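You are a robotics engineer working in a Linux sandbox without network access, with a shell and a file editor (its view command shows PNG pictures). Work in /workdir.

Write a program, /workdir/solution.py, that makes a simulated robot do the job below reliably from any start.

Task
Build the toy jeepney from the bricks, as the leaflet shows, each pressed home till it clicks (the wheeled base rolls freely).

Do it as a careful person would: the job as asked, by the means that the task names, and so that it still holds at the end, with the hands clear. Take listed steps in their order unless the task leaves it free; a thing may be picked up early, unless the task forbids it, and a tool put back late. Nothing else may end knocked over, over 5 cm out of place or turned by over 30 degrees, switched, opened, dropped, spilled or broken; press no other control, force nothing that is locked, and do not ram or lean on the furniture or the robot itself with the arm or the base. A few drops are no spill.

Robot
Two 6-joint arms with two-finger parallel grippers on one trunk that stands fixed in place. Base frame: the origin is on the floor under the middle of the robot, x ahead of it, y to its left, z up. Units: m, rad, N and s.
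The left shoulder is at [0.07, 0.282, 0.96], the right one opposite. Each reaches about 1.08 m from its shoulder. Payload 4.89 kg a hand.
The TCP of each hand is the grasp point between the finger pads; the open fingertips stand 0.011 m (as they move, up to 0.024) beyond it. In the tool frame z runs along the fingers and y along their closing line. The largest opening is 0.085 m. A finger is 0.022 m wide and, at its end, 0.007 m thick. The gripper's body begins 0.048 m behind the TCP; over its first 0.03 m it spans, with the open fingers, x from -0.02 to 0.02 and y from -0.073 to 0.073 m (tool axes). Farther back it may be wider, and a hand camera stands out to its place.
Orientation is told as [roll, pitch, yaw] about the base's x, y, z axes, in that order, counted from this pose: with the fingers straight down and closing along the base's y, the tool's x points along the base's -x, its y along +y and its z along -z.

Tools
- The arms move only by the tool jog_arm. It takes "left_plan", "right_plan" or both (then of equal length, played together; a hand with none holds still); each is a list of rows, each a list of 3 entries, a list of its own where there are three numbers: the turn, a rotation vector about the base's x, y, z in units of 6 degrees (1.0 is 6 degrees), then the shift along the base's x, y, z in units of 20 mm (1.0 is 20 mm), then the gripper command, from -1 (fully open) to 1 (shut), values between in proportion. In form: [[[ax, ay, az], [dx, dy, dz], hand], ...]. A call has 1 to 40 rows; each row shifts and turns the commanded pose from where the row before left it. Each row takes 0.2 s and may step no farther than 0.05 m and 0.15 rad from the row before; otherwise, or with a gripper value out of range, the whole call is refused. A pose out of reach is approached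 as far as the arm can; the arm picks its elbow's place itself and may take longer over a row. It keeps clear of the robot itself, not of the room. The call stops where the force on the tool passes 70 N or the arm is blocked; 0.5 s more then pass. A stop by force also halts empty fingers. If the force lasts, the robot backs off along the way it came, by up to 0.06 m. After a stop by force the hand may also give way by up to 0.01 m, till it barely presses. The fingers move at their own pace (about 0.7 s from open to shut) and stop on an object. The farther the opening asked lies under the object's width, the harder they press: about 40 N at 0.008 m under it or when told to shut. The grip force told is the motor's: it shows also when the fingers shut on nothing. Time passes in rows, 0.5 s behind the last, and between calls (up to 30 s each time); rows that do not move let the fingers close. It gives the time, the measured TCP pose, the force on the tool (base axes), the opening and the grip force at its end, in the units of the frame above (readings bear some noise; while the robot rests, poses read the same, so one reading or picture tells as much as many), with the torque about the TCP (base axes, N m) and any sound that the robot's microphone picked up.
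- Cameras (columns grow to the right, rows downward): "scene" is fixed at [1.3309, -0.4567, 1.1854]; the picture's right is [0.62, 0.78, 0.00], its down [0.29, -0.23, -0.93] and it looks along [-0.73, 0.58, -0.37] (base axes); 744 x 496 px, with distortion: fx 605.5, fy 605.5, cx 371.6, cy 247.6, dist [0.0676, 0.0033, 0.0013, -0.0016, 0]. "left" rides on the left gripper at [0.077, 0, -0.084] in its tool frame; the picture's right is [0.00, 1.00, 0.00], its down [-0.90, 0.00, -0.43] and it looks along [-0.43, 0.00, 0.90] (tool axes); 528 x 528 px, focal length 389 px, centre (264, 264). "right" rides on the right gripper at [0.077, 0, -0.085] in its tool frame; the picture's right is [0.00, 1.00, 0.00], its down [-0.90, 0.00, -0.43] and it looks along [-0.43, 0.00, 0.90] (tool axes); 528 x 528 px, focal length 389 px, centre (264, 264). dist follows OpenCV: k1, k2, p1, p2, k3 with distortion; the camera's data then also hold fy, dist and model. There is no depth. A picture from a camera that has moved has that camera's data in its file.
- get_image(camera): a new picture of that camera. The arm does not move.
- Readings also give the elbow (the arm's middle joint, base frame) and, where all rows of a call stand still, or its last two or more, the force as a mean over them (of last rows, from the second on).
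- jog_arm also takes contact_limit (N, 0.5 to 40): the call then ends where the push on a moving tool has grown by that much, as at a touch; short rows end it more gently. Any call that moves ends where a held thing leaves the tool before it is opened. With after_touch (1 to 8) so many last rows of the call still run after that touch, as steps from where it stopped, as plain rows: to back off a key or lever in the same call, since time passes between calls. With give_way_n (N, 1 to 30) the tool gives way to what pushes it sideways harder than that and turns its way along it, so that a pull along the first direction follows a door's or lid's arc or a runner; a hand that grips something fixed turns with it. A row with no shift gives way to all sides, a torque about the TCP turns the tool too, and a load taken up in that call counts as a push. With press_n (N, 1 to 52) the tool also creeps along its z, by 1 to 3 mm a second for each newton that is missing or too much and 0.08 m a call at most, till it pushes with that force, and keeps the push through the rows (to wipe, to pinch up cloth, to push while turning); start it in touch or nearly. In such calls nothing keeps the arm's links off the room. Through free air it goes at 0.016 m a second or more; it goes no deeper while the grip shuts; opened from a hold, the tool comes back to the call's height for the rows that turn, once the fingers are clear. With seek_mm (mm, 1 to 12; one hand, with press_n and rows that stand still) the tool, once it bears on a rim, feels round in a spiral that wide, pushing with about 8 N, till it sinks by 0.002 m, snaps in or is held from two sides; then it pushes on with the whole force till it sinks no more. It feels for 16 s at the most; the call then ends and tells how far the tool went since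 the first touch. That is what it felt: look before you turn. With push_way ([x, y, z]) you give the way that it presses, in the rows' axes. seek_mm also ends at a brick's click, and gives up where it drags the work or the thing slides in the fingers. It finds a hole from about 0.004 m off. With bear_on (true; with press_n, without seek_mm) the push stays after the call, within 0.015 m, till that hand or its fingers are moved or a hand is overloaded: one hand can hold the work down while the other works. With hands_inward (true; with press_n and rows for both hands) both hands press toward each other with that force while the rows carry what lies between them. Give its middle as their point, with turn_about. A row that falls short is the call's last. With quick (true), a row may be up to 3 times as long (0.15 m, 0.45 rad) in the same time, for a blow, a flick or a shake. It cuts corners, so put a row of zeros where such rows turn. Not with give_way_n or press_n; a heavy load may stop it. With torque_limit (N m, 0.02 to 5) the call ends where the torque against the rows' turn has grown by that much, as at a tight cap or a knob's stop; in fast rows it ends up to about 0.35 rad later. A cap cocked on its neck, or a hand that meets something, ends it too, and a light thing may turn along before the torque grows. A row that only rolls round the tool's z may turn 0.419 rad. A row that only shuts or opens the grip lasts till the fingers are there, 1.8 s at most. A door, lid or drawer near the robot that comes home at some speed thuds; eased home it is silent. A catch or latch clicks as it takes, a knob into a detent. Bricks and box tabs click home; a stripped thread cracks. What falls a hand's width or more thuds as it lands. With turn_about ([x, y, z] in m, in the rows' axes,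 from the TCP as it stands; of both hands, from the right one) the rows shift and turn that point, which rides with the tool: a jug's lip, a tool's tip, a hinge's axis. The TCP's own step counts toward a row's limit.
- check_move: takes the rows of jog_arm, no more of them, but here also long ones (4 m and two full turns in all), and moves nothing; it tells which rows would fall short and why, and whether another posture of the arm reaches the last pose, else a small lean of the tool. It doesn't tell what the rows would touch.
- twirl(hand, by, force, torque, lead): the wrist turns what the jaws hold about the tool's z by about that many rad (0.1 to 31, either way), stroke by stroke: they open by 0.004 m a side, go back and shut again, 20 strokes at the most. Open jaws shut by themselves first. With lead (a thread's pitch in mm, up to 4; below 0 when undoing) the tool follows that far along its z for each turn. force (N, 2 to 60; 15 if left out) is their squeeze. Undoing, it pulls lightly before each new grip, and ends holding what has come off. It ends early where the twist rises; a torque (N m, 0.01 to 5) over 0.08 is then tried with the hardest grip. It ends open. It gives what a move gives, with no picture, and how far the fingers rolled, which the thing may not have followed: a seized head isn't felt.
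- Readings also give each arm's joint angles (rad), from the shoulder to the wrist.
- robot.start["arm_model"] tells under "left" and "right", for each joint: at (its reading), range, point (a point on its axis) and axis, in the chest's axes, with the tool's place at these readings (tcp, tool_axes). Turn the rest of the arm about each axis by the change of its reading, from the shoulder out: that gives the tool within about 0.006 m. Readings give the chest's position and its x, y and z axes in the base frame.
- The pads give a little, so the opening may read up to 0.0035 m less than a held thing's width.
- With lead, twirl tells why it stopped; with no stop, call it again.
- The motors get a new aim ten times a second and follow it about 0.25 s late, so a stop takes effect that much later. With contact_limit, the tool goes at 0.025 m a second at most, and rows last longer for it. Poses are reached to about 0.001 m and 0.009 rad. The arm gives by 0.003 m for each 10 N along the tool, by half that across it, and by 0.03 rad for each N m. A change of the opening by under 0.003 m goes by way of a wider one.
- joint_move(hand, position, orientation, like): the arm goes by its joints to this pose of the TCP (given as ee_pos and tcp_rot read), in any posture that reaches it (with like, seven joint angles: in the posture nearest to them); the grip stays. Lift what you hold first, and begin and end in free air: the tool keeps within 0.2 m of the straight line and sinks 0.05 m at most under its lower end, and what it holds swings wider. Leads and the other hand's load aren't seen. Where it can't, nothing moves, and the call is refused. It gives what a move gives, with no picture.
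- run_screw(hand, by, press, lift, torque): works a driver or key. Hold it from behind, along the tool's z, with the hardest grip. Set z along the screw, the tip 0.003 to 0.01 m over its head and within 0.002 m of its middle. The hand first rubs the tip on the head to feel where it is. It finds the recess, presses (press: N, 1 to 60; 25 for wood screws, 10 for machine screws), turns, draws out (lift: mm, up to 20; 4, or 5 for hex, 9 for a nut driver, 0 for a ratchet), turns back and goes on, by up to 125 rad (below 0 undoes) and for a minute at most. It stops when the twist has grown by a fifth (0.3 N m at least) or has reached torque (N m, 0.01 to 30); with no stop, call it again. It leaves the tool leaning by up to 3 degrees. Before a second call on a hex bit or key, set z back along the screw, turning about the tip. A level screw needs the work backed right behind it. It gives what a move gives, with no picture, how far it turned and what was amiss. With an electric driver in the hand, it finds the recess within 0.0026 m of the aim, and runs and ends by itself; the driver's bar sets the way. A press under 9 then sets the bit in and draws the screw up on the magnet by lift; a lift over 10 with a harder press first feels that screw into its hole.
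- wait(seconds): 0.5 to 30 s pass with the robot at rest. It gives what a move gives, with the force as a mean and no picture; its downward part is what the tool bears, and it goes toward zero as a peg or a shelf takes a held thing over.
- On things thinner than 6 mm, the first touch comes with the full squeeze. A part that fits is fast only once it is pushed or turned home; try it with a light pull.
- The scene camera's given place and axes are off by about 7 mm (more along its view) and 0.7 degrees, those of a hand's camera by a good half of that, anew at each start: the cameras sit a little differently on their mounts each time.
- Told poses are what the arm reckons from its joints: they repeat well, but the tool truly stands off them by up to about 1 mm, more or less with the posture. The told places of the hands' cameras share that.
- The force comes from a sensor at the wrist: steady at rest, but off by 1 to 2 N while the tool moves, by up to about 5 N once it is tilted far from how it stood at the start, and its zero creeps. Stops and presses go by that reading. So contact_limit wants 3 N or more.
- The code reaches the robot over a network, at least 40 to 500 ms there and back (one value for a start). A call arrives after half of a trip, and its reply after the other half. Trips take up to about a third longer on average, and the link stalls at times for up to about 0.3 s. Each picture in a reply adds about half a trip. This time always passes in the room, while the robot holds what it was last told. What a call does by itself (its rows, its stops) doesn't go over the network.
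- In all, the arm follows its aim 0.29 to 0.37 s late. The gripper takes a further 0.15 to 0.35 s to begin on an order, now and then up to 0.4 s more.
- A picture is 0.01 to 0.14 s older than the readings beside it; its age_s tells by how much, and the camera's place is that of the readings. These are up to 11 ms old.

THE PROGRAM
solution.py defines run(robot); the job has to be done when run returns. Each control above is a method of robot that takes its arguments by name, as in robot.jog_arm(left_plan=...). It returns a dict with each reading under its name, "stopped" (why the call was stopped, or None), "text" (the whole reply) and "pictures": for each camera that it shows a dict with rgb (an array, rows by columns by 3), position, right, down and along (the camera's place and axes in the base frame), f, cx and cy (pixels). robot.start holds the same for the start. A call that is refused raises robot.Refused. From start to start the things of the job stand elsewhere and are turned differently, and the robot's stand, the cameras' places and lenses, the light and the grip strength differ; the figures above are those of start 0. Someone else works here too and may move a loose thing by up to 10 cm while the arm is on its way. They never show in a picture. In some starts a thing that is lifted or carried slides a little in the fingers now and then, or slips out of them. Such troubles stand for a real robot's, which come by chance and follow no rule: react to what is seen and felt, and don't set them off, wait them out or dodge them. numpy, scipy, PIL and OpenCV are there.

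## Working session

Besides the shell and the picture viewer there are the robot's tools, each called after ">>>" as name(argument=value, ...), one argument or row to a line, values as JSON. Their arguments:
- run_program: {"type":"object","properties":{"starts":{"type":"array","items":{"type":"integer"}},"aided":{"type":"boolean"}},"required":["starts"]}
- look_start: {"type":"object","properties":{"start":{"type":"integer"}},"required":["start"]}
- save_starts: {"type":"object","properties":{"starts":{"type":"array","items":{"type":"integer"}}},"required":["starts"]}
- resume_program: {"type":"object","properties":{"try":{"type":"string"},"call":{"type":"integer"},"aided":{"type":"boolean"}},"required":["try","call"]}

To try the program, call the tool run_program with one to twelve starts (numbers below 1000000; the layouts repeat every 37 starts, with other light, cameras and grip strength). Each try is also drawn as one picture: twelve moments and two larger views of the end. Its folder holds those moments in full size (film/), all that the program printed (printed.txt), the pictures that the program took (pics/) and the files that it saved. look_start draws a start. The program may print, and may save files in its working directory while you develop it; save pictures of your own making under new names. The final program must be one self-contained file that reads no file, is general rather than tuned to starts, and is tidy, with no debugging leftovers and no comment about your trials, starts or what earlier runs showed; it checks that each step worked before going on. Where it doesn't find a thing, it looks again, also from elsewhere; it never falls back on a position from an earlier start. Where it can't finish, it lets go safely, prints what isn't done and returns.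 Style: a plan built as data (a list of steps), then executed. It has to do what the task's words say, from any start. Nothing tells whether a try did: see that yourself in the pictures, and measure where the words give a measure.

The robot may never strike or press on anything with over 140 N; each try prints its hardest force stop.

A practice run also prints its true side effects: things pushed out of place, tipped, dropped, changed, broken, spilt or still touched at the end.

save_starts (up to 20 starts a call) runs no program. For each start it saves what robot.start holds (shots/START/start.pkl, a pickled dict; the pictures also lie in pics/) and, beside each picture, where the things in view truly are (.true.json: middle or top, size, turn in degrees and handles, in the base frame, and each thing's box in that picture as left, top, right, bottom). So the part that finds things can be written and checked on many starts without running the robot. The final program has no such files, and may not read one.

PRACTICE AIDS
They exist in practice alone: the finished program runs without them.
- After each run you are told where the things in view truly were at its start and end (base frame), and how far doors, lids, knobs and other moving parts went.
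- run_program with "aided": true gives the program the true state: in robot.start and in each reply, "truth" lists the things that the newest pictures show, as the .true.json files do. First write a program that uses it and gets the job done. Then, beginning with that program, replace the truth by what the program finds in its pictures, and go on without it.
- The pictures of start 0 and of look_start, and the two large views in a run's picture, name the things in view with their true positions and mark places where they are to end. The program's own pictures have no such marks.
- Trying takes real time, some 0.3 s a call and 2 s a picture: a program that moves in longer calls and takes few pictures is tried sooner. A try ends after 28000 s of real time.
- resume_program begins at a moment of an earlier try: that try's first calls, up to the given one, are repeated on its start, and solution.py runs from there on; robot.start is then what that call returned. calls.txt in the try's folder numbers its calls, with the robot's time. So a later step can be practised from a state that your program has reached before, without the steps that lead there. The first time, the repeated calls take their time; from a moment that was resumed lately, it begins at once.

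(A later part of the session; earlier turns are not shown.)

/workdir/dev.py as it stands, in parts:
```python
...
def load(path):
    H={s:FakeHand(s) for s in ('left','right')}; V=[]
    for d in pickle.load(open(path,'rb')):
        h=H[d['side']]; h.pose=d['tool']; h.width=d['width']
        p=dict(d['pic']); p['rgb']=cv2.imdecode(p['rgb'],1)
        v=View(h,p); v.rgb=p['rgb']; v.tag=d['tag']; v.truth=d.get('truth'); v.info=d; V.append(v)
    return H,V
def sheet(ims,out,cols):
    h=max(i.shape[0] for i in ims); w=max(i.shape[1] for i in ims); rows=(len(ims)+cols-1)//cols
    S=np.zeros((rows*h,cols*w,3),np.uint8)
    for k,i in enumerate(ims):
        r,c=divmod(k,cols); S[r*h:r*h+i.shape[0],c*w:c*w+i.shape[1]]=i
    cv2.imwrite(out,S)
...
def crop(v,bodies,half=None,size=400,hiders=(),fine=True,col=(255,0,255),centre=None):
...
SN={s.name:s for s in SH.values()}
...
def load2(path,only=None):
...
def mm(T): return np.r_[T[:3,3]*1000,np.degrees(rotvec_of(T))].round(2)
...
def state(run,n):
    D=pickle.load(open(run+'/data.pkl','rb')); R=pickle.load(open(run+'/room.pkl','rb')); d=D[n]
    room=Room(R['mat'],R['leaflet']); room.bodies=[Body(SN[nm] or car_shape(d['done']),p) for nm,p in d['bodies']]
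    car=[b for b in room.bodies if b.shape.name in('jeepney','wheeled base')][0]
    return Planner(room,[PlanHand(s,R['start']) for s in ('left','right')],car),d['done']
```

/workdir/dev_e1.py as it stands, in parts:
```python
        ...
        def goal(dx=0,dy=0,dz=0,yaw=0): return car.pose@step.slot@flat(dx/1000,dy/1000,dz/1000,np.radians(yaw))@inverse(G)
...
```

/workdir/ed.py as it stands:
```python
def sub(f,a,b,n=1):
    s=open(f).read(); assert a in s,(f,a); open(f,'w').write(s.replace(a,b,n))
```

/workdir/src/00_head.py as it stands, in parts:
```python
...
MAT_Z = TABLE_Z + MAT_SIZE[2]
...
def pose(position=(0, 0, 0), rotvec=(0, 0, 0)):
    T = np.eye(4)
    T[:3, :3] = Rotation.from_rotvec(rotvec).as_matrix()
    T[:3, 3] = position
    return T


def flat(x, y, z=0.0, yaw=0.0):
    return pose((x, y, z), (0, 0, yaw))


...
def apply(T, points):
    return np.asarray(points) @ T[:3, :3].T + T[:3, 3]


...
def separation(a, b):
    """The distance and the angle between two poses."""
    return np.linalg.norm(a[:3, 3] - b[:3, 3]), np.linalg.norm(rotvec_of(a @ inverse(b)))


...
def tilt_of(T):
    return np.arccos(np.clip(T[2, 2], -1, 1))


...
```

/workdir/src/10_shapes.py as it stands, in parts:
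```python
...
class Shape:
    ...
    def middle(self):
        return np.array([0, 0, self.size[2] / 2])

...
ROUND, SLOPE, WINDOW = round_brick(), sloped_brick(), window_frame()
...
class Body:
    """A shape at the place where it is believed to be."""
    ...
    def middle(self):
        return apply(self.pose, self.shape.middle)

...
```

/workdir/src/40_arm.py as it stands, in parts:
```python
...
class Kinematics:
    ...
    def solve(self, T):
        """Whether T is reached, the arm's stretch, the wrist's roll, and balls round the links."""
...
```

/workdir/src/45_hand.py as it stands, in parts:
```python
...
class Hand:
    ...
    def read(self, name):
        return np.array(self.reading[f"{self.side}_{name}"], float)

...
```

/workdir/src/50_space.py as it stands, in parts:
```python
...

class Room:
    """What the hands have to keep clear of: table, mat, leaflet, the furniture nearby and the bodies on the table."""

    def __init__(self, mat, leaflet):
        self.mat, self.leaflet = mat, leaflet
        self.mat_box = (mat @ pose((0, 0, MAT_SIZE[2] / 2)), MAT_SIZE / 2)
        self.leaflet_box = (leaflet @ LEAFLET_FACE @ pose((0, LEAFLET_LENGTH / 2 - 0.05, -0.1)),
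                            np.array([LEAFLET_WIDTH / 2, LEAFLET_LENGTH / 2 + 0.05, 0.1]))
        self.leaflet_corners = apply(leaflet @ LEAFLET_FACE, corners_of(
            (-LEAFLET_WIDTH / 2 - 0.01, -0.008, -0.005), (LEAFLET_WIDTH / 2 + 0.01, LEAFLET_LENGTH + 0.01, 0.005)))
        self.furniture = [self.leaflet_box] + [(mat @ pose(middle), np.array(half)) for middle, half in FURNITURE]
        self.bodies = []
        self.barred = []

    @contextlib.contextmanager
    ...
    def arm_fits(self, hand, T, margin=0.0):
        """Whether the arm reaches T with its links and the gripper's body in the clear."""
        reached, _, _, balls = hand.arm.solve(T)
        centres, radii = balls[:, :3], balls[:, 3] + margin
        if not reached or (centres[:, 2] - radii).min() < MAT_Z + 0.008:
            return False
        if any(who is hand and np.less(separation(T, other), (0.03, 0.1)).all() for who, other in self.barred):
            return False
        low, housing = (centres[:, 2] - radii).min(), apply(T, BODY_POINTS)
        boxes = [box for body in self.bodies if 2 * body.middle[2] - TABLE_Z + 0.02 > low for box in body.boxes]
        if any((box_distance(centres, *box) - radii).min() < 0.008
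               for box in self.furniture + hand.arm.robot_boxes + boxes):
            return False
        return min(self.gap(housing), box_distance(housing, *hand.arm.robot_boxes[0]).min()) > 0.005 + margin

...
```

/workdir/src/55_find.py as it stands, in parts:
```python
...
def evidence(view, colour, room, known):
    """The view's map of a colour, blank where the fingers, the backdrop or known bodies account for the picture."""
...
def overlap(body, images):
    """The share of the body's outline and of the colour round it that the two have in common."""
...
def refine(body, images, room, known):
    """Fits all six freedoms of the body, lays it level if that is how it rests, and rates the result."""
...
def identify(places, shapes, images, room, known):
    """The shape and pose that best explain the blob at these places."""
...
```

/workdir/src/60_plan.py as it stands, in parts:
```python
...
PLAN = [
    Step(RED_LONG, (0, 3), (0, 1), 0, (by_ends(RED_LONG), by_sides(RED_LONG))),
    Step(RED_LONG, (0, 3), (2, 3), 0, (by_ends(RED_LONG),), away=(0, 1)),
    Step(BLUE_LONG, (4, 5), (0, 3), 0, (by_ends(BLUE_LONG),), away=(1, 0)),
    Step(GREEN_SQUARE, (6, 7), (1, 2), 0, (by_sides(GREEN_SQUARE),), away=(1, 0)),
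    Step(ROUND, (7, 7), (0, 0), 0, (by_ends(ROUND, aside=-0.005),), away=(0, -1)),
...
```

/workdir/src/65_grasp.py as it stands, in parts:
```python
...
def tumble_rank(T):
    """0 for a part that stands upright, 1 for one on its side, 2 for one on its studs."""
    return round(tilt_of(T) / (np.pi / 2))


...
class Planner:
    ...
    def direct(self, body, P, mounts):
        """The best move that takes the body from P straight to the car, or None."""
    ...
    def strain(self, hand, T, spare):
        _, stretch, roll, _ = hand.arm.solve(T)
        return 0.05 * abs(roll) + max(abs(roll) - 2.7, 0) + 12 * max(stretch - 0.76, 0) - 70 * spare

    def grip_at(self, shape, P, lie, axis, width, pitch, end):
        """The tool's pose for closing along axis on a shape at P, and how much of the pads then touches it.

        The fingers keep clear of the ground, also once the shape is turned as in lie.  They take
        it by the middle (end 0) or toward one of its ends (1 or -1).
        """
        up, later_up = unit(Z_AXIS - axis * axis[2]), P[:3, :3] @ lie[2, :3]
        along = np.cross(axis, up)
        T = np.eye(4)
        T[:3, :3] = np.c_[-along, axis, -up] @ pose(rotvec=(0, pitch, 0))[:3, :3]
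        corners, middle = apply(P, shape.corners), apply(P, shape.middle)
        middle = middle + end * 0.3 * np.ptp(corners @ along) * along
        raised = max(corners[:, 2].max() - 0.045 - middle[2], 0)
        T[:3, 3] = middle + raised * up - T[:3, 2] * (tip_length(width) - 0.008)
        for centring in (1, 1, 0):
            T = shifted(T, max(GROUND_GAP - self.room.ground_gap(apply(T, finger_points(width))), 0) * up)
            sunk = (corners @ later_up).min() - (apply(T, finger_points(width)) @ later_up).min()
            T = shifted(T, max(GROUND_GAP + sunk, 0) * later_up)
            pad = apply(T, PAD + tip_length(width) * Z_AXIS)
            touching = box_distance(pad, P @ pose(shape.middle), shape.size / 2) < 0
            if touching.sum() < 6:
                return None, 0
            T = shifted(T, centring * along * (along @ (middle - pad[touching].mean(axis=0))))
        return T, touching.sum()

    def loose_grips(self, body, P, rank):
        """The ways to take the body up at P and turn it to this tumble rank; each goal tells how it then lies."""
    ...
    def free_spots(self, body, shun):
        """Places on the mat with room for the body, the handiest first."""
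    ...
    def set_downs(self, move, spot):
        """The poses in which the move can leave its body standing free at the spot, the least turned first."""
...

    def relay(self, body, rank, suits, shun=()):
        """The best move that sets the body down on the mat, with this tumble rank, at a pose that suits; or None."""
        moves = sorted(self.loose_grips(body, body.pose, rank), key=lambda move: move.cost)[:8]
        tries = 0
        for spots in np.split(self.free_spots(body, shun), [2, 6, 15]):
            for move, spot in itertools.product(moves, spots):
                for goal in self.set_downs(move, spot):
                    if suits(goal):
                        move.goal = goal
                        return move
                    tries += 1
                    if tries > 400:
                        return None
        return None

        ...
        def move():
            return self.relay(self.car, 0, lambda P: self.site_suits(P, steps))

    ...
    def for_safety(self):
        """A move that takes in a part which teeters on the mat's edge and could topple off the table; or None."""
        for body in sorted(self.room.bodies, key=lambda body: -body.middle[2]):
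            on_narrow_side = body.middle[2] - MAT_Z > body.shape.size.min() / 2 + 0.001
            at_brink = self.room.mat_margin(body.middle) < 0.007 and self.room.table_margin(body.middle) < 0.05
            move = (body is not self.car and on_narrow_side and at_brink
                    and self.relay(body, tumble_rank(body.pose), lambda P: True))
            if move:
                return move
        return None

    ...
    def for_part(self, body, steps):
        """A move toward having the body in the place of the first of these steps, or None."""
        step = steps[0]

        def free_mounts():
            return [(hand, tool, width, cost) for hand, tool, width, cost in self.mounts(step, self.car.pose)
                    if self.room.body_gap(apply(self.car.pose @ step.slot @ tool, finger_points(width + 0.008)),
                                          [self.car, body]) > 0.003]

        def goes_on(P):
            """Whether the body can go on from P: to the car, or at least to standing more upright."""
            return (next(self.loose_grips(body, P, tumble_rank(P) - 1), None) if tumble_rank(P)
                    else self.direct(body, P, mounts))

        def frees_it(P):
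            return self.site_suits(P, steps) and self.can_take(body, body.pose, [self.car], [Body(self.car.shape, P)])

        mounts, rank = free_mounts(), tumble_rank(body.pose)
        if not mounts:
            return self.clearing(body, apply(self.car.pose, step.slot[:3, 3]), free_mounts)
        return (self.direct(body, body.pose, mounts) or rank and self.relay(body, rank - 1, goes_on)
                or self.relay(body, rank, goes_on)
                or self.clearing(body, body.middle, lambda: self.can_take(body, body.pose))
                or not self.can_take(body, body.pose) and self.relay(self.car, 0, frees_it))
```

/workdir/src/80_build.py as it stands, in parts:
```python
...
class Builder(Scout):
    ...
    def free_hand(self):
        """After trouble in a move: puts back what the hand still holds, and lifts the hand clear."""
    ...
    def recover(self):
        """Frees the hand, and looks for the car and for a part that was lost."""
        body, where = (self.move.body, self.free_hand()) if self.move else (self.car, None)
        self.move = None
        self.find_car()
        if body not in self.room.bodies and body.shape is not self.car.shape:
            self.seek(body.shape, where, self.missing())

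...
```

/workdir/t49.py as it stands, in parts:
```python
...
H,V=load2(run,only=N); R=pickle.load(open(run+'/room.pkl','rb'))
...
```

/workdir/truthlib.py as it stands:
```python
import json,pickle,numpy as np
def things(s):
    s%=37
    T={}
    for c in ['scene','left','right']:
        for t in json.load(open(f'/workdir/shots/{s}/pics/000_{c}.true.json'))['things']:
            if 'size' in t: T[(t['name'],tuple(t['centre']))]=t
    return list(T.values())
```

```bash
cd /workdir && cat dev.py; cat t16.py; cat t40.py; awk '/STEP 10/{p=1} p' runs/033_start114/log.txt | sed -n 8,50p | cut -c1-150; tail -32 runs/033_start114/log.txt | cut -c1-150
```

```text
import re,glob,pickle,time,sys,os
for f in sorted(glob.glob('/workdir/src/*.py')):
    exec(compile(open(f).read(),f,'exec'))
from truthlib import things
np.set_printoptions(suppress=True,precision=3,linewidth=170)
class FakeHand:
    def __init__(s,side):
        s.side=side; s.mount=np.eye(4); s.doubt=0.005; s.mat_colour=None; s.told_mount=CAMERA_ON_TOOL
def load(path):
    H={s:FakeHand(s) for s in ('left','right')}; V=[]
    for d in pickle.load(open(path,'rb')):
        h=H[d['side']]; h.pose=d['tool']; h.width=d['width']
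        p=dict(d['pic']); p['rgb']=cv2.imdecode(p['rgb'],1)
        v=View(h,p); v.rgb=p['rgb']; v.tag=d['tag']; v.truth=d.get('truth'); v.info=d; V.append(v)
    return H,V
def sheet(ims,out,cols):
    h=max(i.shape[0] for i in ims); w=max(i.shape[1] for i in ims); rows=(len(ims)+cols-1)//cols
    S=np.zeros((rows*h,cols*w,3),np.uint8)
    for k,i in enumerate(ims):
        r,c=divmod(k,cols); S[r*h:r*h+i.shape[0],c*w:c*w+i.shape[1]]=i
    cv2.imwrite(out,S)
SH={'dark grey wheeled base':BASE,'red two-by-four brick':RED_LONG,'blue two-by-four brick':BLUE_LONG,'green two-by-two brick':GREEN_SQUARE,'yellow round brick':ROUND,'green two-by-two sloped brick':SLOPE,'white one-by-four window frame':WINDOW,'yellow two-by-six building plate':PLATE,'orange two-by-two brick':ORANGE_SQUARE,'red one-by-two brick':RED_SHORT}
def truths(V):
    T={}
    for v in V:
        for t in v.truth or []:
            if t['name'] in SH: T[t['name'],tuple(np.round(t['centre'],3))]=t
    return list(T.values())
def tbody(t): return Body(SH[t['name']],flat(*t['centre'][:2],t['foot_top_z'][0],np.radians(t['yaw'])))
def crop(v,bodies,half=None,size=400,hiders=(),fine=True,col=(255,0,255),centre=None):
    b=bodies[0]; c=v.project(b.middle if centre is None else centre)
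    half=half or int(0.62*np.linalg.norm(b.shape.size)*v.focal/np.linalg.norm(b.middle-v.camera[:3,3]))+8
    k=size/(2*half); M=np.array([[k,0,size/2-k*c[0]],[0,k,size/2-k*c[1]]])
    im=cv2.warpAffine(v.rgb[...,::-1].astype(np.float32),M,(size,size),flags=cv2.INTER_CUBIC)
    im=np.clip(255*(np.clip(im,0,None)/max(np.percentile(im,99.5),1))**0.7,0,255).astype(np.uint8)
    for b in bodies:
        s=Sighting(b,v,hiders,fine); s.place()
        for p in s.pixels@M[:,:2].T+M[:,2]: cv2.circle(im,(int(p[0]*8),int(p[1]*8)),8,col,-1,cv2.LINE_AA,3)
    return im
RUNS={s:f'runs/010_start{s}/data.pkl' for s in (6,19,20,11,28,34,32,0)}; RUNS[27]='runs/009_start27/data.pkl'
def matcol(H,V):
    mat=find_mat([v for v in V if v.tag=='over'])[1]
    P=apply(mat,np.stack(np.meshgrid(np.linspace(-.29,.29,40),np.linspace(-.14,.14,20),[.009]),-1).reshape(-1,3))
    for v in V:
        c,ok=v.lookup(v.log,v.project(P)); v.matc=np.median(c[ok],axis=0) if ok.sum()>10 else None
    for h in H.values(): h.mat_colour=np.median([v.matc for v in V if v.hand is h and v.matc is not None],axis=0)
    return mat
SN={s.name:s for s in SH.values()}
def loadcal(s):
    H,V=load(RUNS[s]); m,B,mat=pickle.load(open('cal.pkl','rb'))[s]
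    for k in H: H[k].mount=m[k]
    matcol(H,V)
    return H,V,[Body(SN[n],p) for n,p in B],mat
def target_of(v,B):
    if not v.tag.startswith('close'): return [b for b in B if b.shape is BASE and v.tag=='calib']
    p=np.array(v.tag.split()[-2:],float)
    return [b for b in B if np.linalg.norm(b.middle[:2]-p)<0.01]
PAL=dict(red=(0,0,255),orange=(0,140,255),yellow=(0,255,255),green=(0,200,0),blue=(255,60,0),white=(255,255,255),dark=(200,0,200))
def labels(v):
    im=(v.rgb[...,::-1]*0.35).astype(np.float32)
    for k in ('dark','white','red','orange','yellow','green','blue'):
        w=np.clip(v.colour(k),0,1)[...,None]; im=im*(1-w)+w*np.array(PAL[k])
    im[(v.colour('dark')>0)&(v.colour('white')>0)]=(255,170,255)
    im[v.free==0]*=.3
    return im.astype(np.uint8)
INV=[RED_LONG]*2+[RED_SHORT,BLUE_LONG,GREEN_SQUARE,SLOPE,ORANGE_SQUARE]+[PLATE]*2+[ROUND]*2+[BASE]+[WINDOW]*3
def compare(found,T,verbose=False):
    left=list(found); out=[]
    for t in T:
        c=[b for b in left if b.shape is SH[t['name']]]
        mid=lambda b:apply(b.pose,[0,0,t['size'][2]/2])
        b=min(c,key=lambda b:np.linalg.norm(mid(b)-t['centre'])) if c else None
        if b is None or np.linalg.norm(mid(b)-t['centre'])>0.02: print('   MISSING',t['name'],t['centre'],t['tilt']); continue
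        left.remove(b); e=(mid(b)-t['centre'])*1000; k=b.shape.turns
        dy=0 if b.shape is ROUND else np.degrees(wrap(k*(yaw_of(b.pose)-np.radians(t['yaw'])))/k); dt=np.degrees(tilt_of(b.pose))-t['tilt']
        bad=np.linalg.norm(e)>2 or abs(dy)>3 or abs(dt)>3
        if bad or verbose or b.score<1.3: print('   ','BAD' if bad else '',b.shape.name,t['centre'],'e',e.round(1),'dyaw %.1f tilt %.0f/%d score %.2f'%(dy,np.degrees(tilt_of(b.pose)),t['tilt'],b.score))
    for b in left: print('   FALSE',b.shape.name,b.middle,'%.2f'%b.score)
def load2(path,only=None):
    V=[]; H={}
    D=pickle.load(open(path if path.endswith('pkl') else path+'/data.pkl','rb'))
    last={d['side']:d for d in D}
    for k,d in last.items():
        h=H[k]=FakeHand(k); h.mount=d['mount']; h.mat_colour=d['mat_colour']; h.told_mount=d['told_mount']; h.doubt=.002
    for i,d in enumerate(D):
        if only is not None and i not in only: V.append(None); continue
        h=H[d['side']]; h.width=d['width']; p=dict(d['pic']); p['rgb']=cv2.imdecode(p['rgb'],1)
        h.pose=camera_pose(p)@inverse(d['told_mount']) if re.search('runs/01[0-7]',path) else d['tool']
        v=View(h,p); v.rgb=p['rgb']; v.tag=d['tag']; v.truth=d.get('truth'); v.info=d; V.append(v)
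    return H,V
def mm(T): return np.r_[T[:3,3]*1000,np.degrees(rotvec_of(T))].round(2)
def whole(v,bodies,hiders=(),size=800,cols=((255,0,255),(0,255,0),(255,255,0))):
    k=size/528; im=cv2.resize(v.rgb[...,::-1],(size,size),interpolation=cv2.INTER_CUBIC).astype(np.float32)
    im=np.clip(255*(np.clip(im,0,None)/max(np.percentile(im,99.5),1))**0.7,0,255).astype(np.uint8)
    im[cv2.resize(v.free,(size,size))==0,0]=140
    for i,b in enumerate(bodies):
        s=Sighting(b,v,list(hiders)+list(bodies),True); s.place()
        for p in (s.pixels+.5)*k-.5: cv2.circle(im,(int(p[0]*8),int(p[1]*8)),7,cols[i%3],-1,cv2.LINE_AA,3)
    return im
SN['jeepney']=None
def scene(v):
    d=v.info; B=[Body(SN[n] or car_shape(d['done']),p) for n,p in d['bodies']]
    if d['held']: B.append(Body(SN[d['held']] or car_shape(d['done']),v.tool@d['hold']))
    return B
def zoom(v,centre,half,size=520,bodies=(),gamma=.7):
    c=v.project(np.array(centre)); k=size/(2*half); M=np.array([[k,0,size/2-k*c[0]],[0,k,size/2-k*c[1]]])
    im=cv2.warpAffine(v.rgb[...,::-1].astype(np.float32),M,(size,size),flags=cv2.INTER_CUBIC)
    im=np.clip(255*(np.clip(im,0,None)/max(np.percentile(im,99.5),1))**gamma,0,255).astype(np.uint8)
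    for b in bodies:
        s=Sighting(b,v,bodies,True); s.place()
        for p in s.pixels@M[:,:2].T+M[:,2]: cv2.circle(im,(int(p[0]*8),int(p[1]*8)),7,(255,0,255),-1,cv2.LINE_AA,3)
    return im
class PlanHand:
    def __init__(s,side,start): s.side=side; s.arm=Kinematics(start,side)
def state(run,n):
    D=pickle.load(open(run+'/data.pkl','rb')); R=pickle.load(open(run+'/room.pkl','rb')); d=D[n]
    room=Room(R['mat'],R['leaflet']); room.bodies=[Body(SN[nm] or car_shape(d['done']),p) for nm,p in d['bodies']]
    car=[b for b in room.bodies if b.shape.name in('jeepney','wheeled base')][0]
    return Planner(room,[PlanHand(s,R['start']) for s in ('left','right')],car),d['done']
exec(open('dev.py').read())
import types
def planner_for(s,mat,lf,bodies):
    st=pickle.load(open(f'shots/{s}/start.pkl','rb'))
    hands=[types.SimpleNamespace(side=k,arm=Kinematics(st,k)) for k in ('left','right')]
    room=Room(mat,lf); room.bodies=bodies
    car=[b for b in bodies if b.shape is BASE][0]
    return Planner(room,hands,car)
def simulate(P,verbose=True):
    room,car=P.room,P.car; done=[]; out=[]
    for step in PLAN:
        for n in range(6):
            t=time.time(); m=None; b=car
            if not P.site_suits(car.pose,PLAN[len(done):]): m=P.for_car(PLAN[len(done):])
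            else:
                b=min((b for b in room.bodies if b.shape is step.shape),key=lambda b:np.linalg.norm(b.middle-car.middle)); m=P.for_later(b) or P.for_part(b,PLAN[len(done):])
            t=time.time()-t
            if not m: out.append(f'FAIL[{step.shape.name} {b.middle.round(3)} tilt {np.degrees(tilt_of(b.pose)):.0f} {t:.0f}s]'); b is car or room.bodies.remove(b); break
            if m.goal is None: out.append(m.hand.side[0]+('' if m.opening-m.width>.015 else '!' if m.opening-m.width>.009 else '!!')); room.bodies.remove(m.body); break
            out.append(f"({'CLEAR ' if m.body.shape is not step.shape else ''}{m.body.shape.name.split()[0]} {m.body.shape.name.split()[1][:10]} {m.hand.side[0]} {np.degrees(np.pi-tilt_of(m.start@m.tool)):.0f}>{np.degrees(np.pi-tilt_of(m.goal@m.tool)):.0f} {t:.0f}s)"); m.body.pose=m.goal
        else: out.append('LOOP')
        done.append(step); car.shape=car_shape(len(done))
    return ' '.join(out)
if __name__=='__main__':
  for s in [int(a) for a in sys.argv[1:]] or RUNS:
    H,V,B,mat=loadcal(s); lf=find_leaflet([v for v in V if v.tag=='over'],mat)[1]
    print(s,len(B),simulate(planner_for(s,mat,lf,B)),flush=True)
exec(open('dev.py').read())
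run=sys.argv[1]; n=int(sys.argv[2]); P,done=state(run,n); step=PLAN[done]; room=P.room
R=pickle.load(open(run+'/room.pkl','rb'))
for n_,p,s in R['bodies']: print(n_,mm(p),round(s,2))
b=[b for b in room.bodies if b.shape is step.shape][0]
for hand,tool,width,cost in P.mounts(step,P.car.pose):
    print(hand.side, room.body_gap(apply(P.car.pose @ step.slot @ tool, finger_points(width + 0.008)),[P.car,b]))
ph=[x for x in room.bodies if x is not P.car and np.linalg.norm(x.middle-P.car.middle)<.04]
with room.supposing(ph):
    m=P.for_part(b,PLAN[done:]); print(m and (m.hand.side,mm(m.goal)))
  757   down [ 0.   0.1 -0.1  0.3  0.  -0.3]
  758   width 25.6 of 25.2 35.1
  760    track 124 plate 0.76 [ 0.3 -0.1 -0.7 -0.  -0.  -0.3] 
  762     > stopped in row 4 (left hand): the held thing left the tool; the commanded pose is now the measured one w 0.0
  762 TROUBLE the yellow two-by-six plate slipped
  771 inspect 126 jeepney [1.73, 1.73] err [0.2 0.1 0.2] tilt 0
  771 seek yellow two-by-six plate [ 0.7 -0.1  0.8]
  792   found [('yellow two-by-six plate', 1.78, [0.697, -0.102, 0.736])]
  800 inspect 131 yellow two-by-six plate [1.9, 1.9] err [-0.8  0.3 -0.2] tilt 180
  806 inspect 133 yellow two-by-six plate [1.87, 1.87] err [-0.9  0.3 -0. ] tilt 180
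  806   offset [-146.  -103.7  -79.3 -165.    71.9    0.1] side 172.8 high -79.3
  806 move yellow two-by-six plate right [ 725.5  -33.7  776.8 -105.2   36.5  105.2] tool tilt 44
  811    track 134 plate 0.86 [-0.2  0.  -0.1  0.   0.   0.1] 
  816   down [ 0.4  0.2 -0.5 -0.4 -0.  -0.6]
  818   width 31.7 of 31.5 35.6
  819    track 135 plate 0.78 [ 0.  -0.2  0.1  0.1 -0.2  0.2] 
  824    track 136 plate 0.89 [ 0.2  0.1 -0.1  0.   0.1  0.1] 
  828     > stopped in row 12 (right hand): touch w 31.7
  828   set down [-0.1  0.6 -0.1 -0.3  0.2 -0.3]
  839 inspect 138 yellow two-by-six plate [1.69, 0.9] err [-0.7  1.3 -0.2] tilt 90
  839   offset [ -71.5 -115.9  -42.   -50.5   79.3   50.7] side 133.6 high -42.0
  839 move yellow two-by-six plate right [ 725.5  -33.7  776.7 -105.    36.8  105. ] tool tilt 0
  845    track 139 plate 0.82 [-0.   0.5  0.2 -0.4 -0.  -0. ] 
  850   down [-0.1  0.2  1.   0.1 -0.3 -0.3]
  851   width 10.4 of 10.4 35.9
  852    track 140 plate 0.17 [ 0.  -0.1  0.   0.   0.   0.1] err [-3.   2.1  0.2] tilt 90
  852    track 140 plate 0.32 [  1.1   0.1   0.2   0.1   0.  -26.2] err [-3.2  2.1 -0.8] tilt 90
  852 TROUBLE the yellow two-by-six plate is not seen in the fingers
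  856    track 141 plate 0.18 [ 0.  -0.1 -0.   0.   0.   0.1] err [-3.   1.8 -0.4] tilt 90
  856    track 141 plate 0.30 [  1.2   0.1   0.2   0.1   0.1 -26.3] err [-3.2  1.8 -1.5] tilt 90
  862     > stopped in row 13 (right hand): touch w 10.4
  862   set down [-0.8 -0.5 -0.3  0.1 -0.3 -0.3]
  881 inspect 143 jeepney [1.74, 1.74] err [ 0.2 -0.   0. ] tilt 0
  902 inspect 145 yellow two-by-six plate [1.72, 0.89] err [-1.6  0.7 -0.1] tilt 90
  902   offset [ -71.  -118.3  -41.7  -51.8   78.8   51.9] side 133.3 high -41.7
  902 move yellow two-by-six plate right [ 725.6  -33.7  776.8 -105.9   35.6  105.9] tool tilt 0
  909    track 146 plate 0.82 [-0.   0.1  0.2  0.1 -0.  -0. ] 
  914   down [-0.  -0.4  0.   0.1  0.   0. ]
  915   width 10.4 of 10.4 35.6
  917    track 147 plate 0.18 [-0.  -0.1 -0.   0.  -0.1 -0.1] err [-2.6  1.4 -0. ] tilt 90
  917    track 147 plate 0.33 [  2.1   0.1   0.1   0.    0.  -26.6] err [-2.8  1.4 -2.1] tilt 90
  917 TROUBLE the yellow two-by-six plate is not seen in the fingers
  921    track 148 plate 0.18 [ 0.  -0.1 -0.1  0.   0.  -0.1] err [-2.8  2.2 -0. ] tilt 90
 1472    track 212 plate 0.78 [ 0.   0.1  0.  -0.1  0.1 -0. ] 
 1476   down [-0.5  0.  -0.4 -0.2 -0.2  0.4]
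 1478   width 10.4 of 10.4 35.6
 1480    track 213 plate 0.49 [-0.  -0.  -0.8 -0.2  0.7  0.2] err [-1.6  1.6 -0.2] tilt 89
 1481    track 214 plate 0.57 [ 0.   0.  -0.3 -0.  -0.   0. ] err [-1.9  0.9 -0.4] tilt 89
 1486     > stopped in row 13 (right hand): touch w 10.4
 1486   set down [-0.   0.1  0.3 -0.1 -0.1 -0. ]
 1496 inspect 216 yellow two-by-six plate [1.72, 1.09] err [-1.6  1.   0.1] tilt 90
 1496   offset [ -71.1 -115.4  -41.4  -55.6   77.    55.8] side 133.9 high -41.4
 1496 move yellow two-by-six plate right [ 725.7  -33.4  776.8 -109.2   31.3  109.2] tool tilt 0
 1503    track 217 plate 0.84 [ 0.   0.6  0.2 -0.2  0.  -0. ] 
 1507   down [-0.5 -0.3 -0.6 -0.1 -0.1  0.6]
 1509   width 10.4 of 10.4 35.9
 1510    track 218 plate 0.16 [ 0.  -0.1  0.   0.   0.   0. ] err [-2.7  1.4  0.2] tilt 90
 1510    track 218 plate 0.44 [ -0.4   0.    0.1   0.    0.1 -27.6] err [-2.8  1.3  0.6] tilt 90
 1513    track 219 plate 0.42 [-0.  -0.   0.1 -0.1  0.1 -0.2] err [-3.1  1.7  0.7] tilt 90
 1518     > stopped in row 13 (right hand): touch w 10.4
 1518   set down [ 1.5  0.  -2.1  0.2  0.2  0. ]
 1527 inspect 221 yellow two-by-six plate [0.49, 0.55] err [-23.6 -33.8  31.7] tilt 90
 1527 seek yellow two-by-six plate [ 0.7 -0.   0.8]
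 1539   found [('yellow two-by-six plate', 1.75, [0.747, 0.002, 0.745])]
 1556 inspect 226 yellow two-by-six plate [1.66, 1.66] err [ 0.  -0.7 -0.1] tilt 90
 1556   offset [ -33.7 -132.5  -73.7   19.2  117.3  117.3] side 163.4 high -73.7
 1576 inspect 228 orange two-by-two brick [1.75, 1.75] err [-1.2  1.1 -0.3] tilt 17
 1576 move orange two-by-two brick right [603.  -51.5 729.    0.   -0.   34.1] tool tilt 17
 1582    track 229 brick 0.83 [ 0.   0.2  0.  -0.   0.   0.1] 
 1586   down [-0.1  0.5  0.3 -0.2 -0.2  0. ]
 1588   width 31.7 of 31.5 35.8
 1590    track 230 brick 0.80 [-0.  -0.2  0.  -0.4 -0.3 -0.1] 
 1592    track 231 brick 0.80 [ 0.  -0.1 -0.  -0.2 -0.2 -0. ] 
 1597     > stopped in row 12 (right hand): touch w 31.7
 1597   set down [ 0.3 -0.   0.1  0.2 -0.1 -0.1]
```

```bash
cd /workdir && cat > t56.py <<'E'
exec(open('dev.py').read())
run=sys.argv[1]; n=int(sys.argv[2]); P,done=state(run,n); step=PLAN[done]; room=P.room
for b in room.bodies: print(b.shape.name,mm(b.pose))
b=[b for b in room.bodies if b.shape is step.shape and tumble_rank(b.pose)][0]
mounts=P.mounts(step,P.car.pose); print('mounts',[(h.side,round(c,2)) for h,t,w,c in mounts])
M=sorted(P.loose_grips(b,b.pose,tumble_rank(b.pose)-1),key=lambda m:m.cost)
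for m in M: print(m.hand.side,'w %.1f'%(m.width*1000),'cost %.2f'%m.cost,'tilt %.0f>%.0f'%(np.degrees(np.pi-tilt_of(m.start@m.tool)),np.degrees(np.pi-tilt_of(m.goal@m.tool))),[len(list(P.set_downs(m,s))) for s in P.free_spots(b,())[:5]])
t=time.time(); m=P.for_part(b,PLAN[done:]); print(time.time()-t,m and (m.body.shape.name,m.hand.side,mm(m.goal)))
E
python3 t56.py runs/033_start114 139
```

```text
red one-by-two brick [519.72 198.35 728.96   0.    -0.    19.95]
yellow two-by-six plate [318.67  41.46 724.43  -6.87  -3.35 129.56]
orange two-by-two brick [ 607.67 -120.58  724.69   14.69  -11.57   77.06]
jeepney [618.19  83.09 729.17  -0.01  -0.07  76.31]
yellow two-by-six plate [ 725.62  -33.16  776.85 -104.99   36.79  104.98]
mounts [('left', np.float64(0.57)), ('left', np.float64(0.57)), ('right', np.float64(0.65)), ('right', np.float64(0.65))]
right w 31.5 cost 1.15 tilt 32>58 [0, 0, 0, 0, 0]
left w 31.5 cost 1.38 tilt 32>58 [0, 0, 0, 0, 0]
2.051410436630249 ('yellow two-by-six plate', 'right', array([ 725.51,  -33.74,  776.75, -104.98,   36.78,  104.98]))
```

```bash
cd /workdir && grep -E "found|window" runs/033_start115/log.txt | cut -c1-330; grep -E "found|inspect.*window" runs/033_start122/log.txt | cut -c1-300;  grep -E "frame 0.4" runs/033*/log.txt | cut -c1-150
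```

```text
   88   found [('white window frame', 0.84, [0.484, 0.411, 0.739])]
  118 inspect 21 white window frame [0.87, 0.92] err [-321.3  323.6   -8.5] tilt 0
  127 inspect 22 white window frame [0.9, 0.81] err [-321.3  323.4   -8.6] tilt 0
  412   found [('yellow round brick', 1.62, [0.543, 0.033, 0.739])]
  534 STEP 7 white window frame
  540 inspect 100 white window frame [1.67, 1.66] err [0.2 0.4 0.8] tilt 0
  540 move white window frame left direct tool tilt 0
  570 STEP 8 white window frame
  583 inspect 108 white window frame [1.59, 1.59] err [0.  0.5 0.7] tilt 0
  583 move white window frame left direct tool tilt 0
  626 STEP 9 white window frame
  626 seek white window frame None
  651   found [('white window frame', 1.01, [0.319, -0.079, 0.741]), ('white window frame', 1.22, [0.498, 0.436, 0.728]), ('white window frame', 1.01, [0.484, 0.382, 0.739])]
  661 inspect 124 white window frame [0.98, 0.98] err [-239.5  329.2  -73.2] tilt 0
  664 inspect 125 white window frame [0.97, 0.93] err [-239.6  326.6  -73.2] tilt 0
  675 inspect 127 white window frame [0.62, 1.23] err [-5.6  1.2  0.5] tilt 0
  682 inspect 128 white window frame [1.12, 1.11] err [-6.2  1.2  0.6] tilt 0
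  700 inspect 130 white window frame [0.59, 0.65] err [-255.8  296.   -59.5] tilt 0
  700 move white window frame left [430.2  78.3 729.    0.   -0.   -7.2] tool tilt 0
  734 inspect 135 white window frame [1.74, 1.74] err [ 0.5 -0.2  0.6] tilt 0
  734 move white window frame right direct tool tilt 0
   96   found [('yellow round brick', 1.34, [0.833, 0.015, 0.739]), ('white window frame', 1.33, [0.732, 0.111, 0.748]), ('white window frame', 1.22, [0.781, -0.048, 0.748]), ('white window frame', 0.98, [0.465, 0.387, 0.739])]
  135 inspect 23 white window frame [1.55, 1.55] err [-0.6  0.7  0.6] tilt 0
  150 inspect 25 white window frame [1.39, 1.39] err [0.1 0.9 0.9] tilt 0
  158 inspect 26 white window frame [1.41, 1.41] err [-0.   1.   0.7] tilt 0
  165 inspect 28 white window frame [0.55, 0.85] err [ 92.9 377.5 -22.2] tilt 0
  527   found [('yellow round brick', 1.34, [0.815, 0.029, 0.739])]
  688 inspect 106 white window frame [1.53, 1.53] err [-0.9  0.6  0.9] tilt 0
  756 inspect 114 white window frame [1.48, 1.48] err [-0.4  0.5  0.7] tilt 0
  819 inspect 122 white window frame [1.37, 1.37] err [-0.6  0.3  0.1] tilt 0
  827 inspect 123 white window frame [1.38, 1.38] err [-0.3  0.3  0.3] tilt 0
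runs/033_start113/log.txt:  603    track 90 frame 0.49 [-0.1  0.1 -0.2 -0.   0.1  0.1] err [-0.5 -0.4 -0. ] tilt 1
runs/033_start113/log.txt:  658    track 96 frame 0.47 [-0.2  0.2  0.1 -0.   0.  -0.1] err [ 0.3 -0.2  0.6] tilt 0
runs/033_start122/log.txt:  707    track 109 frame 0.45 [-0.  -0.2 -0.1  0.  -0.   0.1] err [-0.1  0.2  0. ] tilt 0
runs/033_start122/log.txt:  760    track 115 frame 0.49 [-0.1 -0.1  0.1  0.  -0.   0. ] err [-0.6  0.4  0.8] tilt 0
runs/033_start122/log.txt:  769    track 116 frame 0.49 [ 0.1 -0.3 -0.2  0.2 -0.   0.1] err [-0.5  0.2  0.6] tilt 0
```

```bash
cd /workdir && python3 - <<'E'
from ed import sub
f='src/65_grasp.py'
sub(f,'''        middle = middle + end * 0.3 * np.ptp(corners @ along) * along
''','''        middle += axis * ((corners @ axis).min() + np.ptp(corners @ axis) / 2 - middle @ axis)
        middle += end * 0.3 * np.ptp(corners @ along) * along
''')
sub(f,'''            return (next(self.loose_grips(body, P, tumble_rank(P) - 1), None) if tumble_rank(P)
                    else self.direct(body, P, mounts))
''','''            if tumble_rank(P) == 0:
                return self.direct(body, P, mounts)
            return any(True for move in self.loose_grips(body, P, tumble_rank(P) - 1)
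                       for _ in self.set_downs(move, apply(P, body.shape.middle)))
''')
sub(f,'''        return (self.direct(body, body.pose, mounts) or rank and self.relay(body, rank - 1, goes_on)
                or self.relay(body, rank, goes_on)
''','''        return (self.direct(body, body.pose, mounts)
                or rank and (self.relay(body, rank - 1, goes_on) or self.relay(body, rank - 1))
                or self.relay(body, rank, goes_on)
''')
sub(f,'def relay(self, body, rank, suits, shun=()):','def relay(self, body, rank, suits=lambda P: True, shun=()):')
sub(f,'''            move = (body is not self.car and on_narrow_side and at_brink
                    and self.relay(body, tumble_rank(body.pose), lambda P: True))
''','''            move = body is not self.car and on_narrow_side and at_brink and self.relay(body, tumble_rank(body.pose))
''')
sub(f,'''        _, stretch, roll, _ = hand.arm.solve(T)
        return 0.05 * abs(roll) + max(abs(roll) - 2.7, 0) + 12 * max(stretch - 0.76, 0) - 70 * spare
''','''        """What speaks against a grip at T: joints near their limits, little room, or that it went wrong before."""
        _, stretch, roll, _ = hand.arm.solve(T)
        return (0.05 * abs(roll) + max(abs(roll) - 2.7, 0) + 12 * max(stretch - 0.76, 0) - 70 * spare
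                + 0.7 * times_in(self.room.mishaps, hand, T))
''')
f='src/50_space.py'
sub(f,'''class Room:
''','''def times_in(record, hand, T):
    """How often a list of (hand, tool pose) has this hand at about this pose."""
    return sum(who is hand and np.less(separation(T, other), (0.03, 0.1)).all() for who, other in record)


class Room:
''')
sub(f,'''        self.barred = []
''','''        self.barred, self.mishaps = [], []
''')
sub(f,'''        if not reached or (centres[:, 2] - radii).min() < MAT_Z + 0.008:
            return False
        if any(who is hand and np.less(separation(T, other), (0.03, 0.1)).all() for who, other in self.barred):
            return False
''','''        if not reached or (centres[:, 2] - radii).min() < MAT_Z + 0.008 or times_in(self.barred, hand, T):
            return False
''')
sub('src/80_build.py','''        body, where = (self.move.body, self.free_hand()) if self.move else (self.car, None)
        self.move = None
''','''        body, where = self.car, None
        if self.move:
            self.room.mishaps.append((self.move.hand, self.move.start @ self.move.tool))
            body, where = self.move.body, self.free_hand()
        self.move = None
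''')
E
cat > t57.py <<'E'
# offline: from a logged state, follow the planner until the part goes on the car
exec(open('dev.py').read())
def follow(P,b,done,limit=7):
    out=[]
    for k in range(limit):
        t=time.time(); m=P.for_part(b,PLAN[done:]); t=time.time()-t
        if not m: return out+['FAIL %.0fs'%t]
        if m.goal is None: return out+['direct']
        out.append('%s%s r%d>%d %.0f>%.0f %.0fs'%('' if m.body is b else m.body.shape.name+' ',m.hand.side[0],tumble_rank(m.start),tumble_rank(m.goal),np.degrees(np.pi-tilt_of(m.start@m.tool)),np.degrees(np.pi-tilt_of(m.goal@m.tool)),t)); m.body.pose=m.goal
    return out+['LOOP']
if __name__=='__main__':
  for n in sys.argv[2:]:
    P,done=state(sys.argv[1],int(n)); b=[b for b in P.room.bodies if b.shape is PLAN[done].shape and tumble_rank(b.pose)][0]
    print(n,follow(P,b,done))
E
python3 t57.py runs/033_start114 134 139
```

```text
134 ['r r2>1 44>46 0s', 'r r1>0 32>58 1s', 'direct']
139 ['r r1>1 0>0 4s', 'r r1>0 32>58 0s', 'direct']
```

```bash
cd /workdir && cat t49.py; cat > t58.py <<'E'
from dev import *
run=sys.argv[1]; N=[int(a) for a in sys.argv[2:]]; H,V=load2(run,only=N); R=pickle.load(open(run+'/room.pkl','rb')); room=Room(R['mat'],R['leaflet']); print(mm(room.mat))
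ims=[]
for n in N:
    v=V[n]; ims.append(cv2.resize(v.rgb[...,::-1],(420,420)))
for n in N:
    v=V[n]; e=evidence(v,'white',room,[]); ims.append(cv2.resize(np.dstack([127+127*e]*3).astype(np.uint8),(420,420)))
sheet(ims,'/tmp/z.png',len(N))
E
python3 t58.py runs/033_start115 124 126 127 128
```

```text
from dev import *
run=sys.argv[1]; N=list(map(int,sys.argv[2:]))
H,V=load2(run,only=N); R=pickle.load(open(run+'/room.pkl','rb'))
B=[Body(SN[n],p) for n,p,s in R['bodies']]
ims=[]
for n in N:
    v=V[n]; b=min(B,key=lambda b:np.linalg.norm(v.project(b.middle)-[264,220])); ims.append(crop(v,[b],size=440,hiders=B)); print(n,v.hand.side,b.shape.name,'%.2f'%edge_support(b,[v],B).mean())
sheet(ims,'/tmp/z.png',4)
[670.24  97.68 720.     0.     0.    -0.14]
```

View /tmp/z.png

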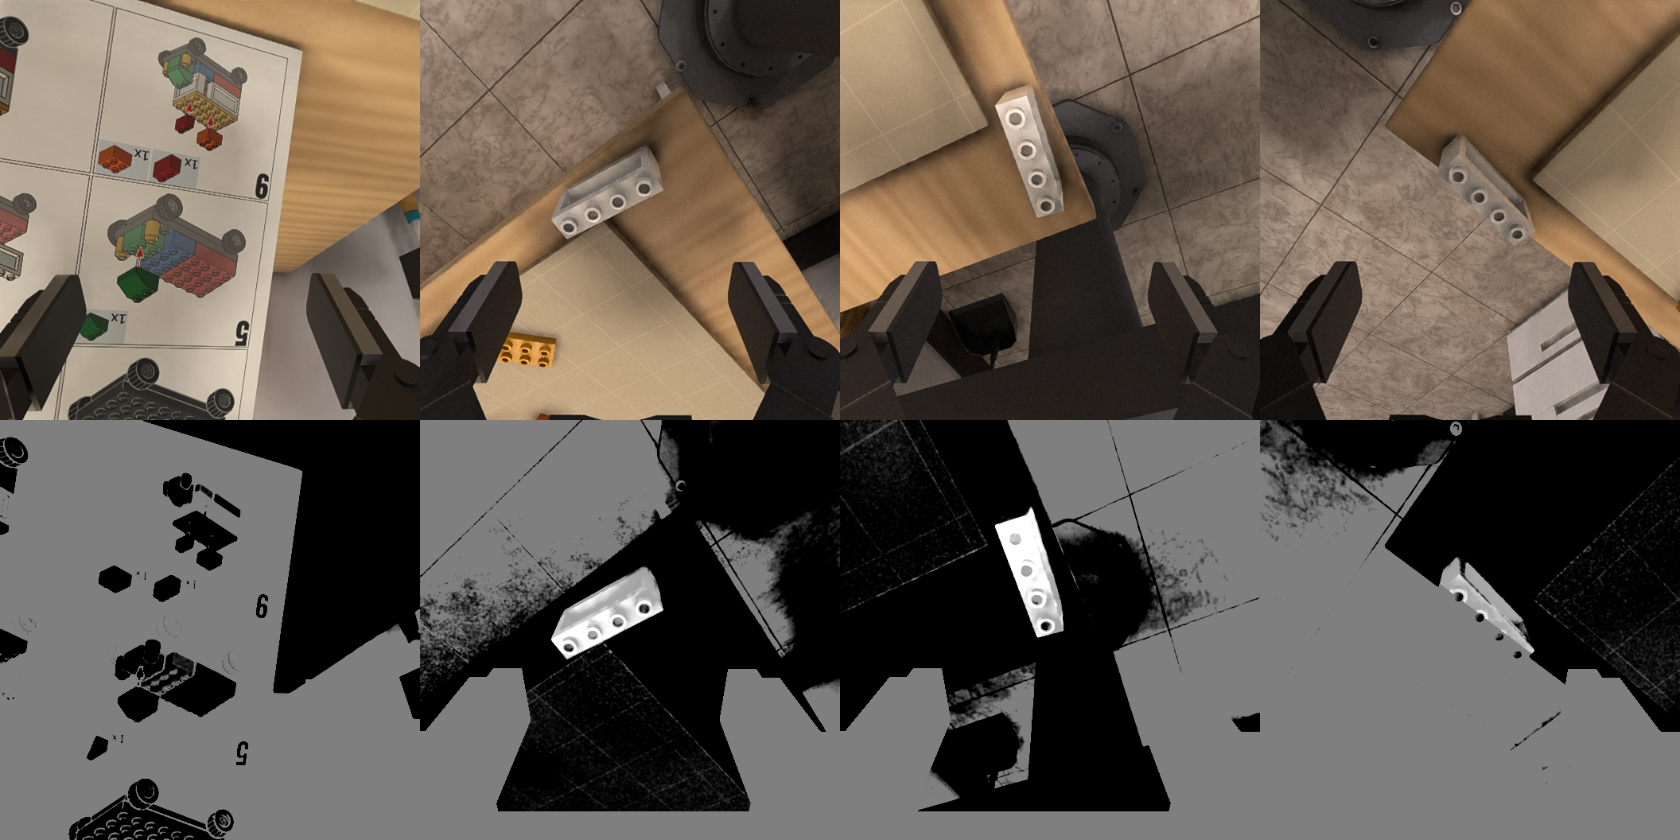

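```bash
cd /workdir && cat > t59.py <<'E'
from dev import *
run='runs/033_start115'; N=[126,127,128]; H,V=load2(run,only=N); R=pickle.load(open(run+'/room.pkl','rb')); room=Room(R['mat'],R['leaflet'])
b0=[Body(SN[n],p) for n,p in V[126].info['bodies'] if 'window' in n]; b0=min(b0,key=lambda b:b.middle[1]); print(mm(b0.pose))
images={V[n]:evidence(V[n],'white',room,[]) for n in N[:2]}
b=identify([b0.middle],[WINDOW],images,room,[]); print(mm(b.pose),b.score,overlap(b,images))
t=Body(WINDOW,flat(.334,-.079,.72,np.radians(173))); print('true',refine(t,images,room,[]),t.score,overlap(t,images),mm(t.pose))
sheet([crop(V[n],[x],size=400) for x in (b,t) for n in N],'/tmp/z.png',3)
E
python3 t59.py
```

```text
[325.25 -81.4  723.17  -9.55 -19.78  10.83]
[328.17 -77.8  720.01  -0.02  -0.    -7.14] 1.2257509730789593 0.8045001470869517
true 3.352894164536415 1.6525696371363563 0.9124482222936467 [334.03 -78.68 720.34  -0.01   0.02 172.97]
```

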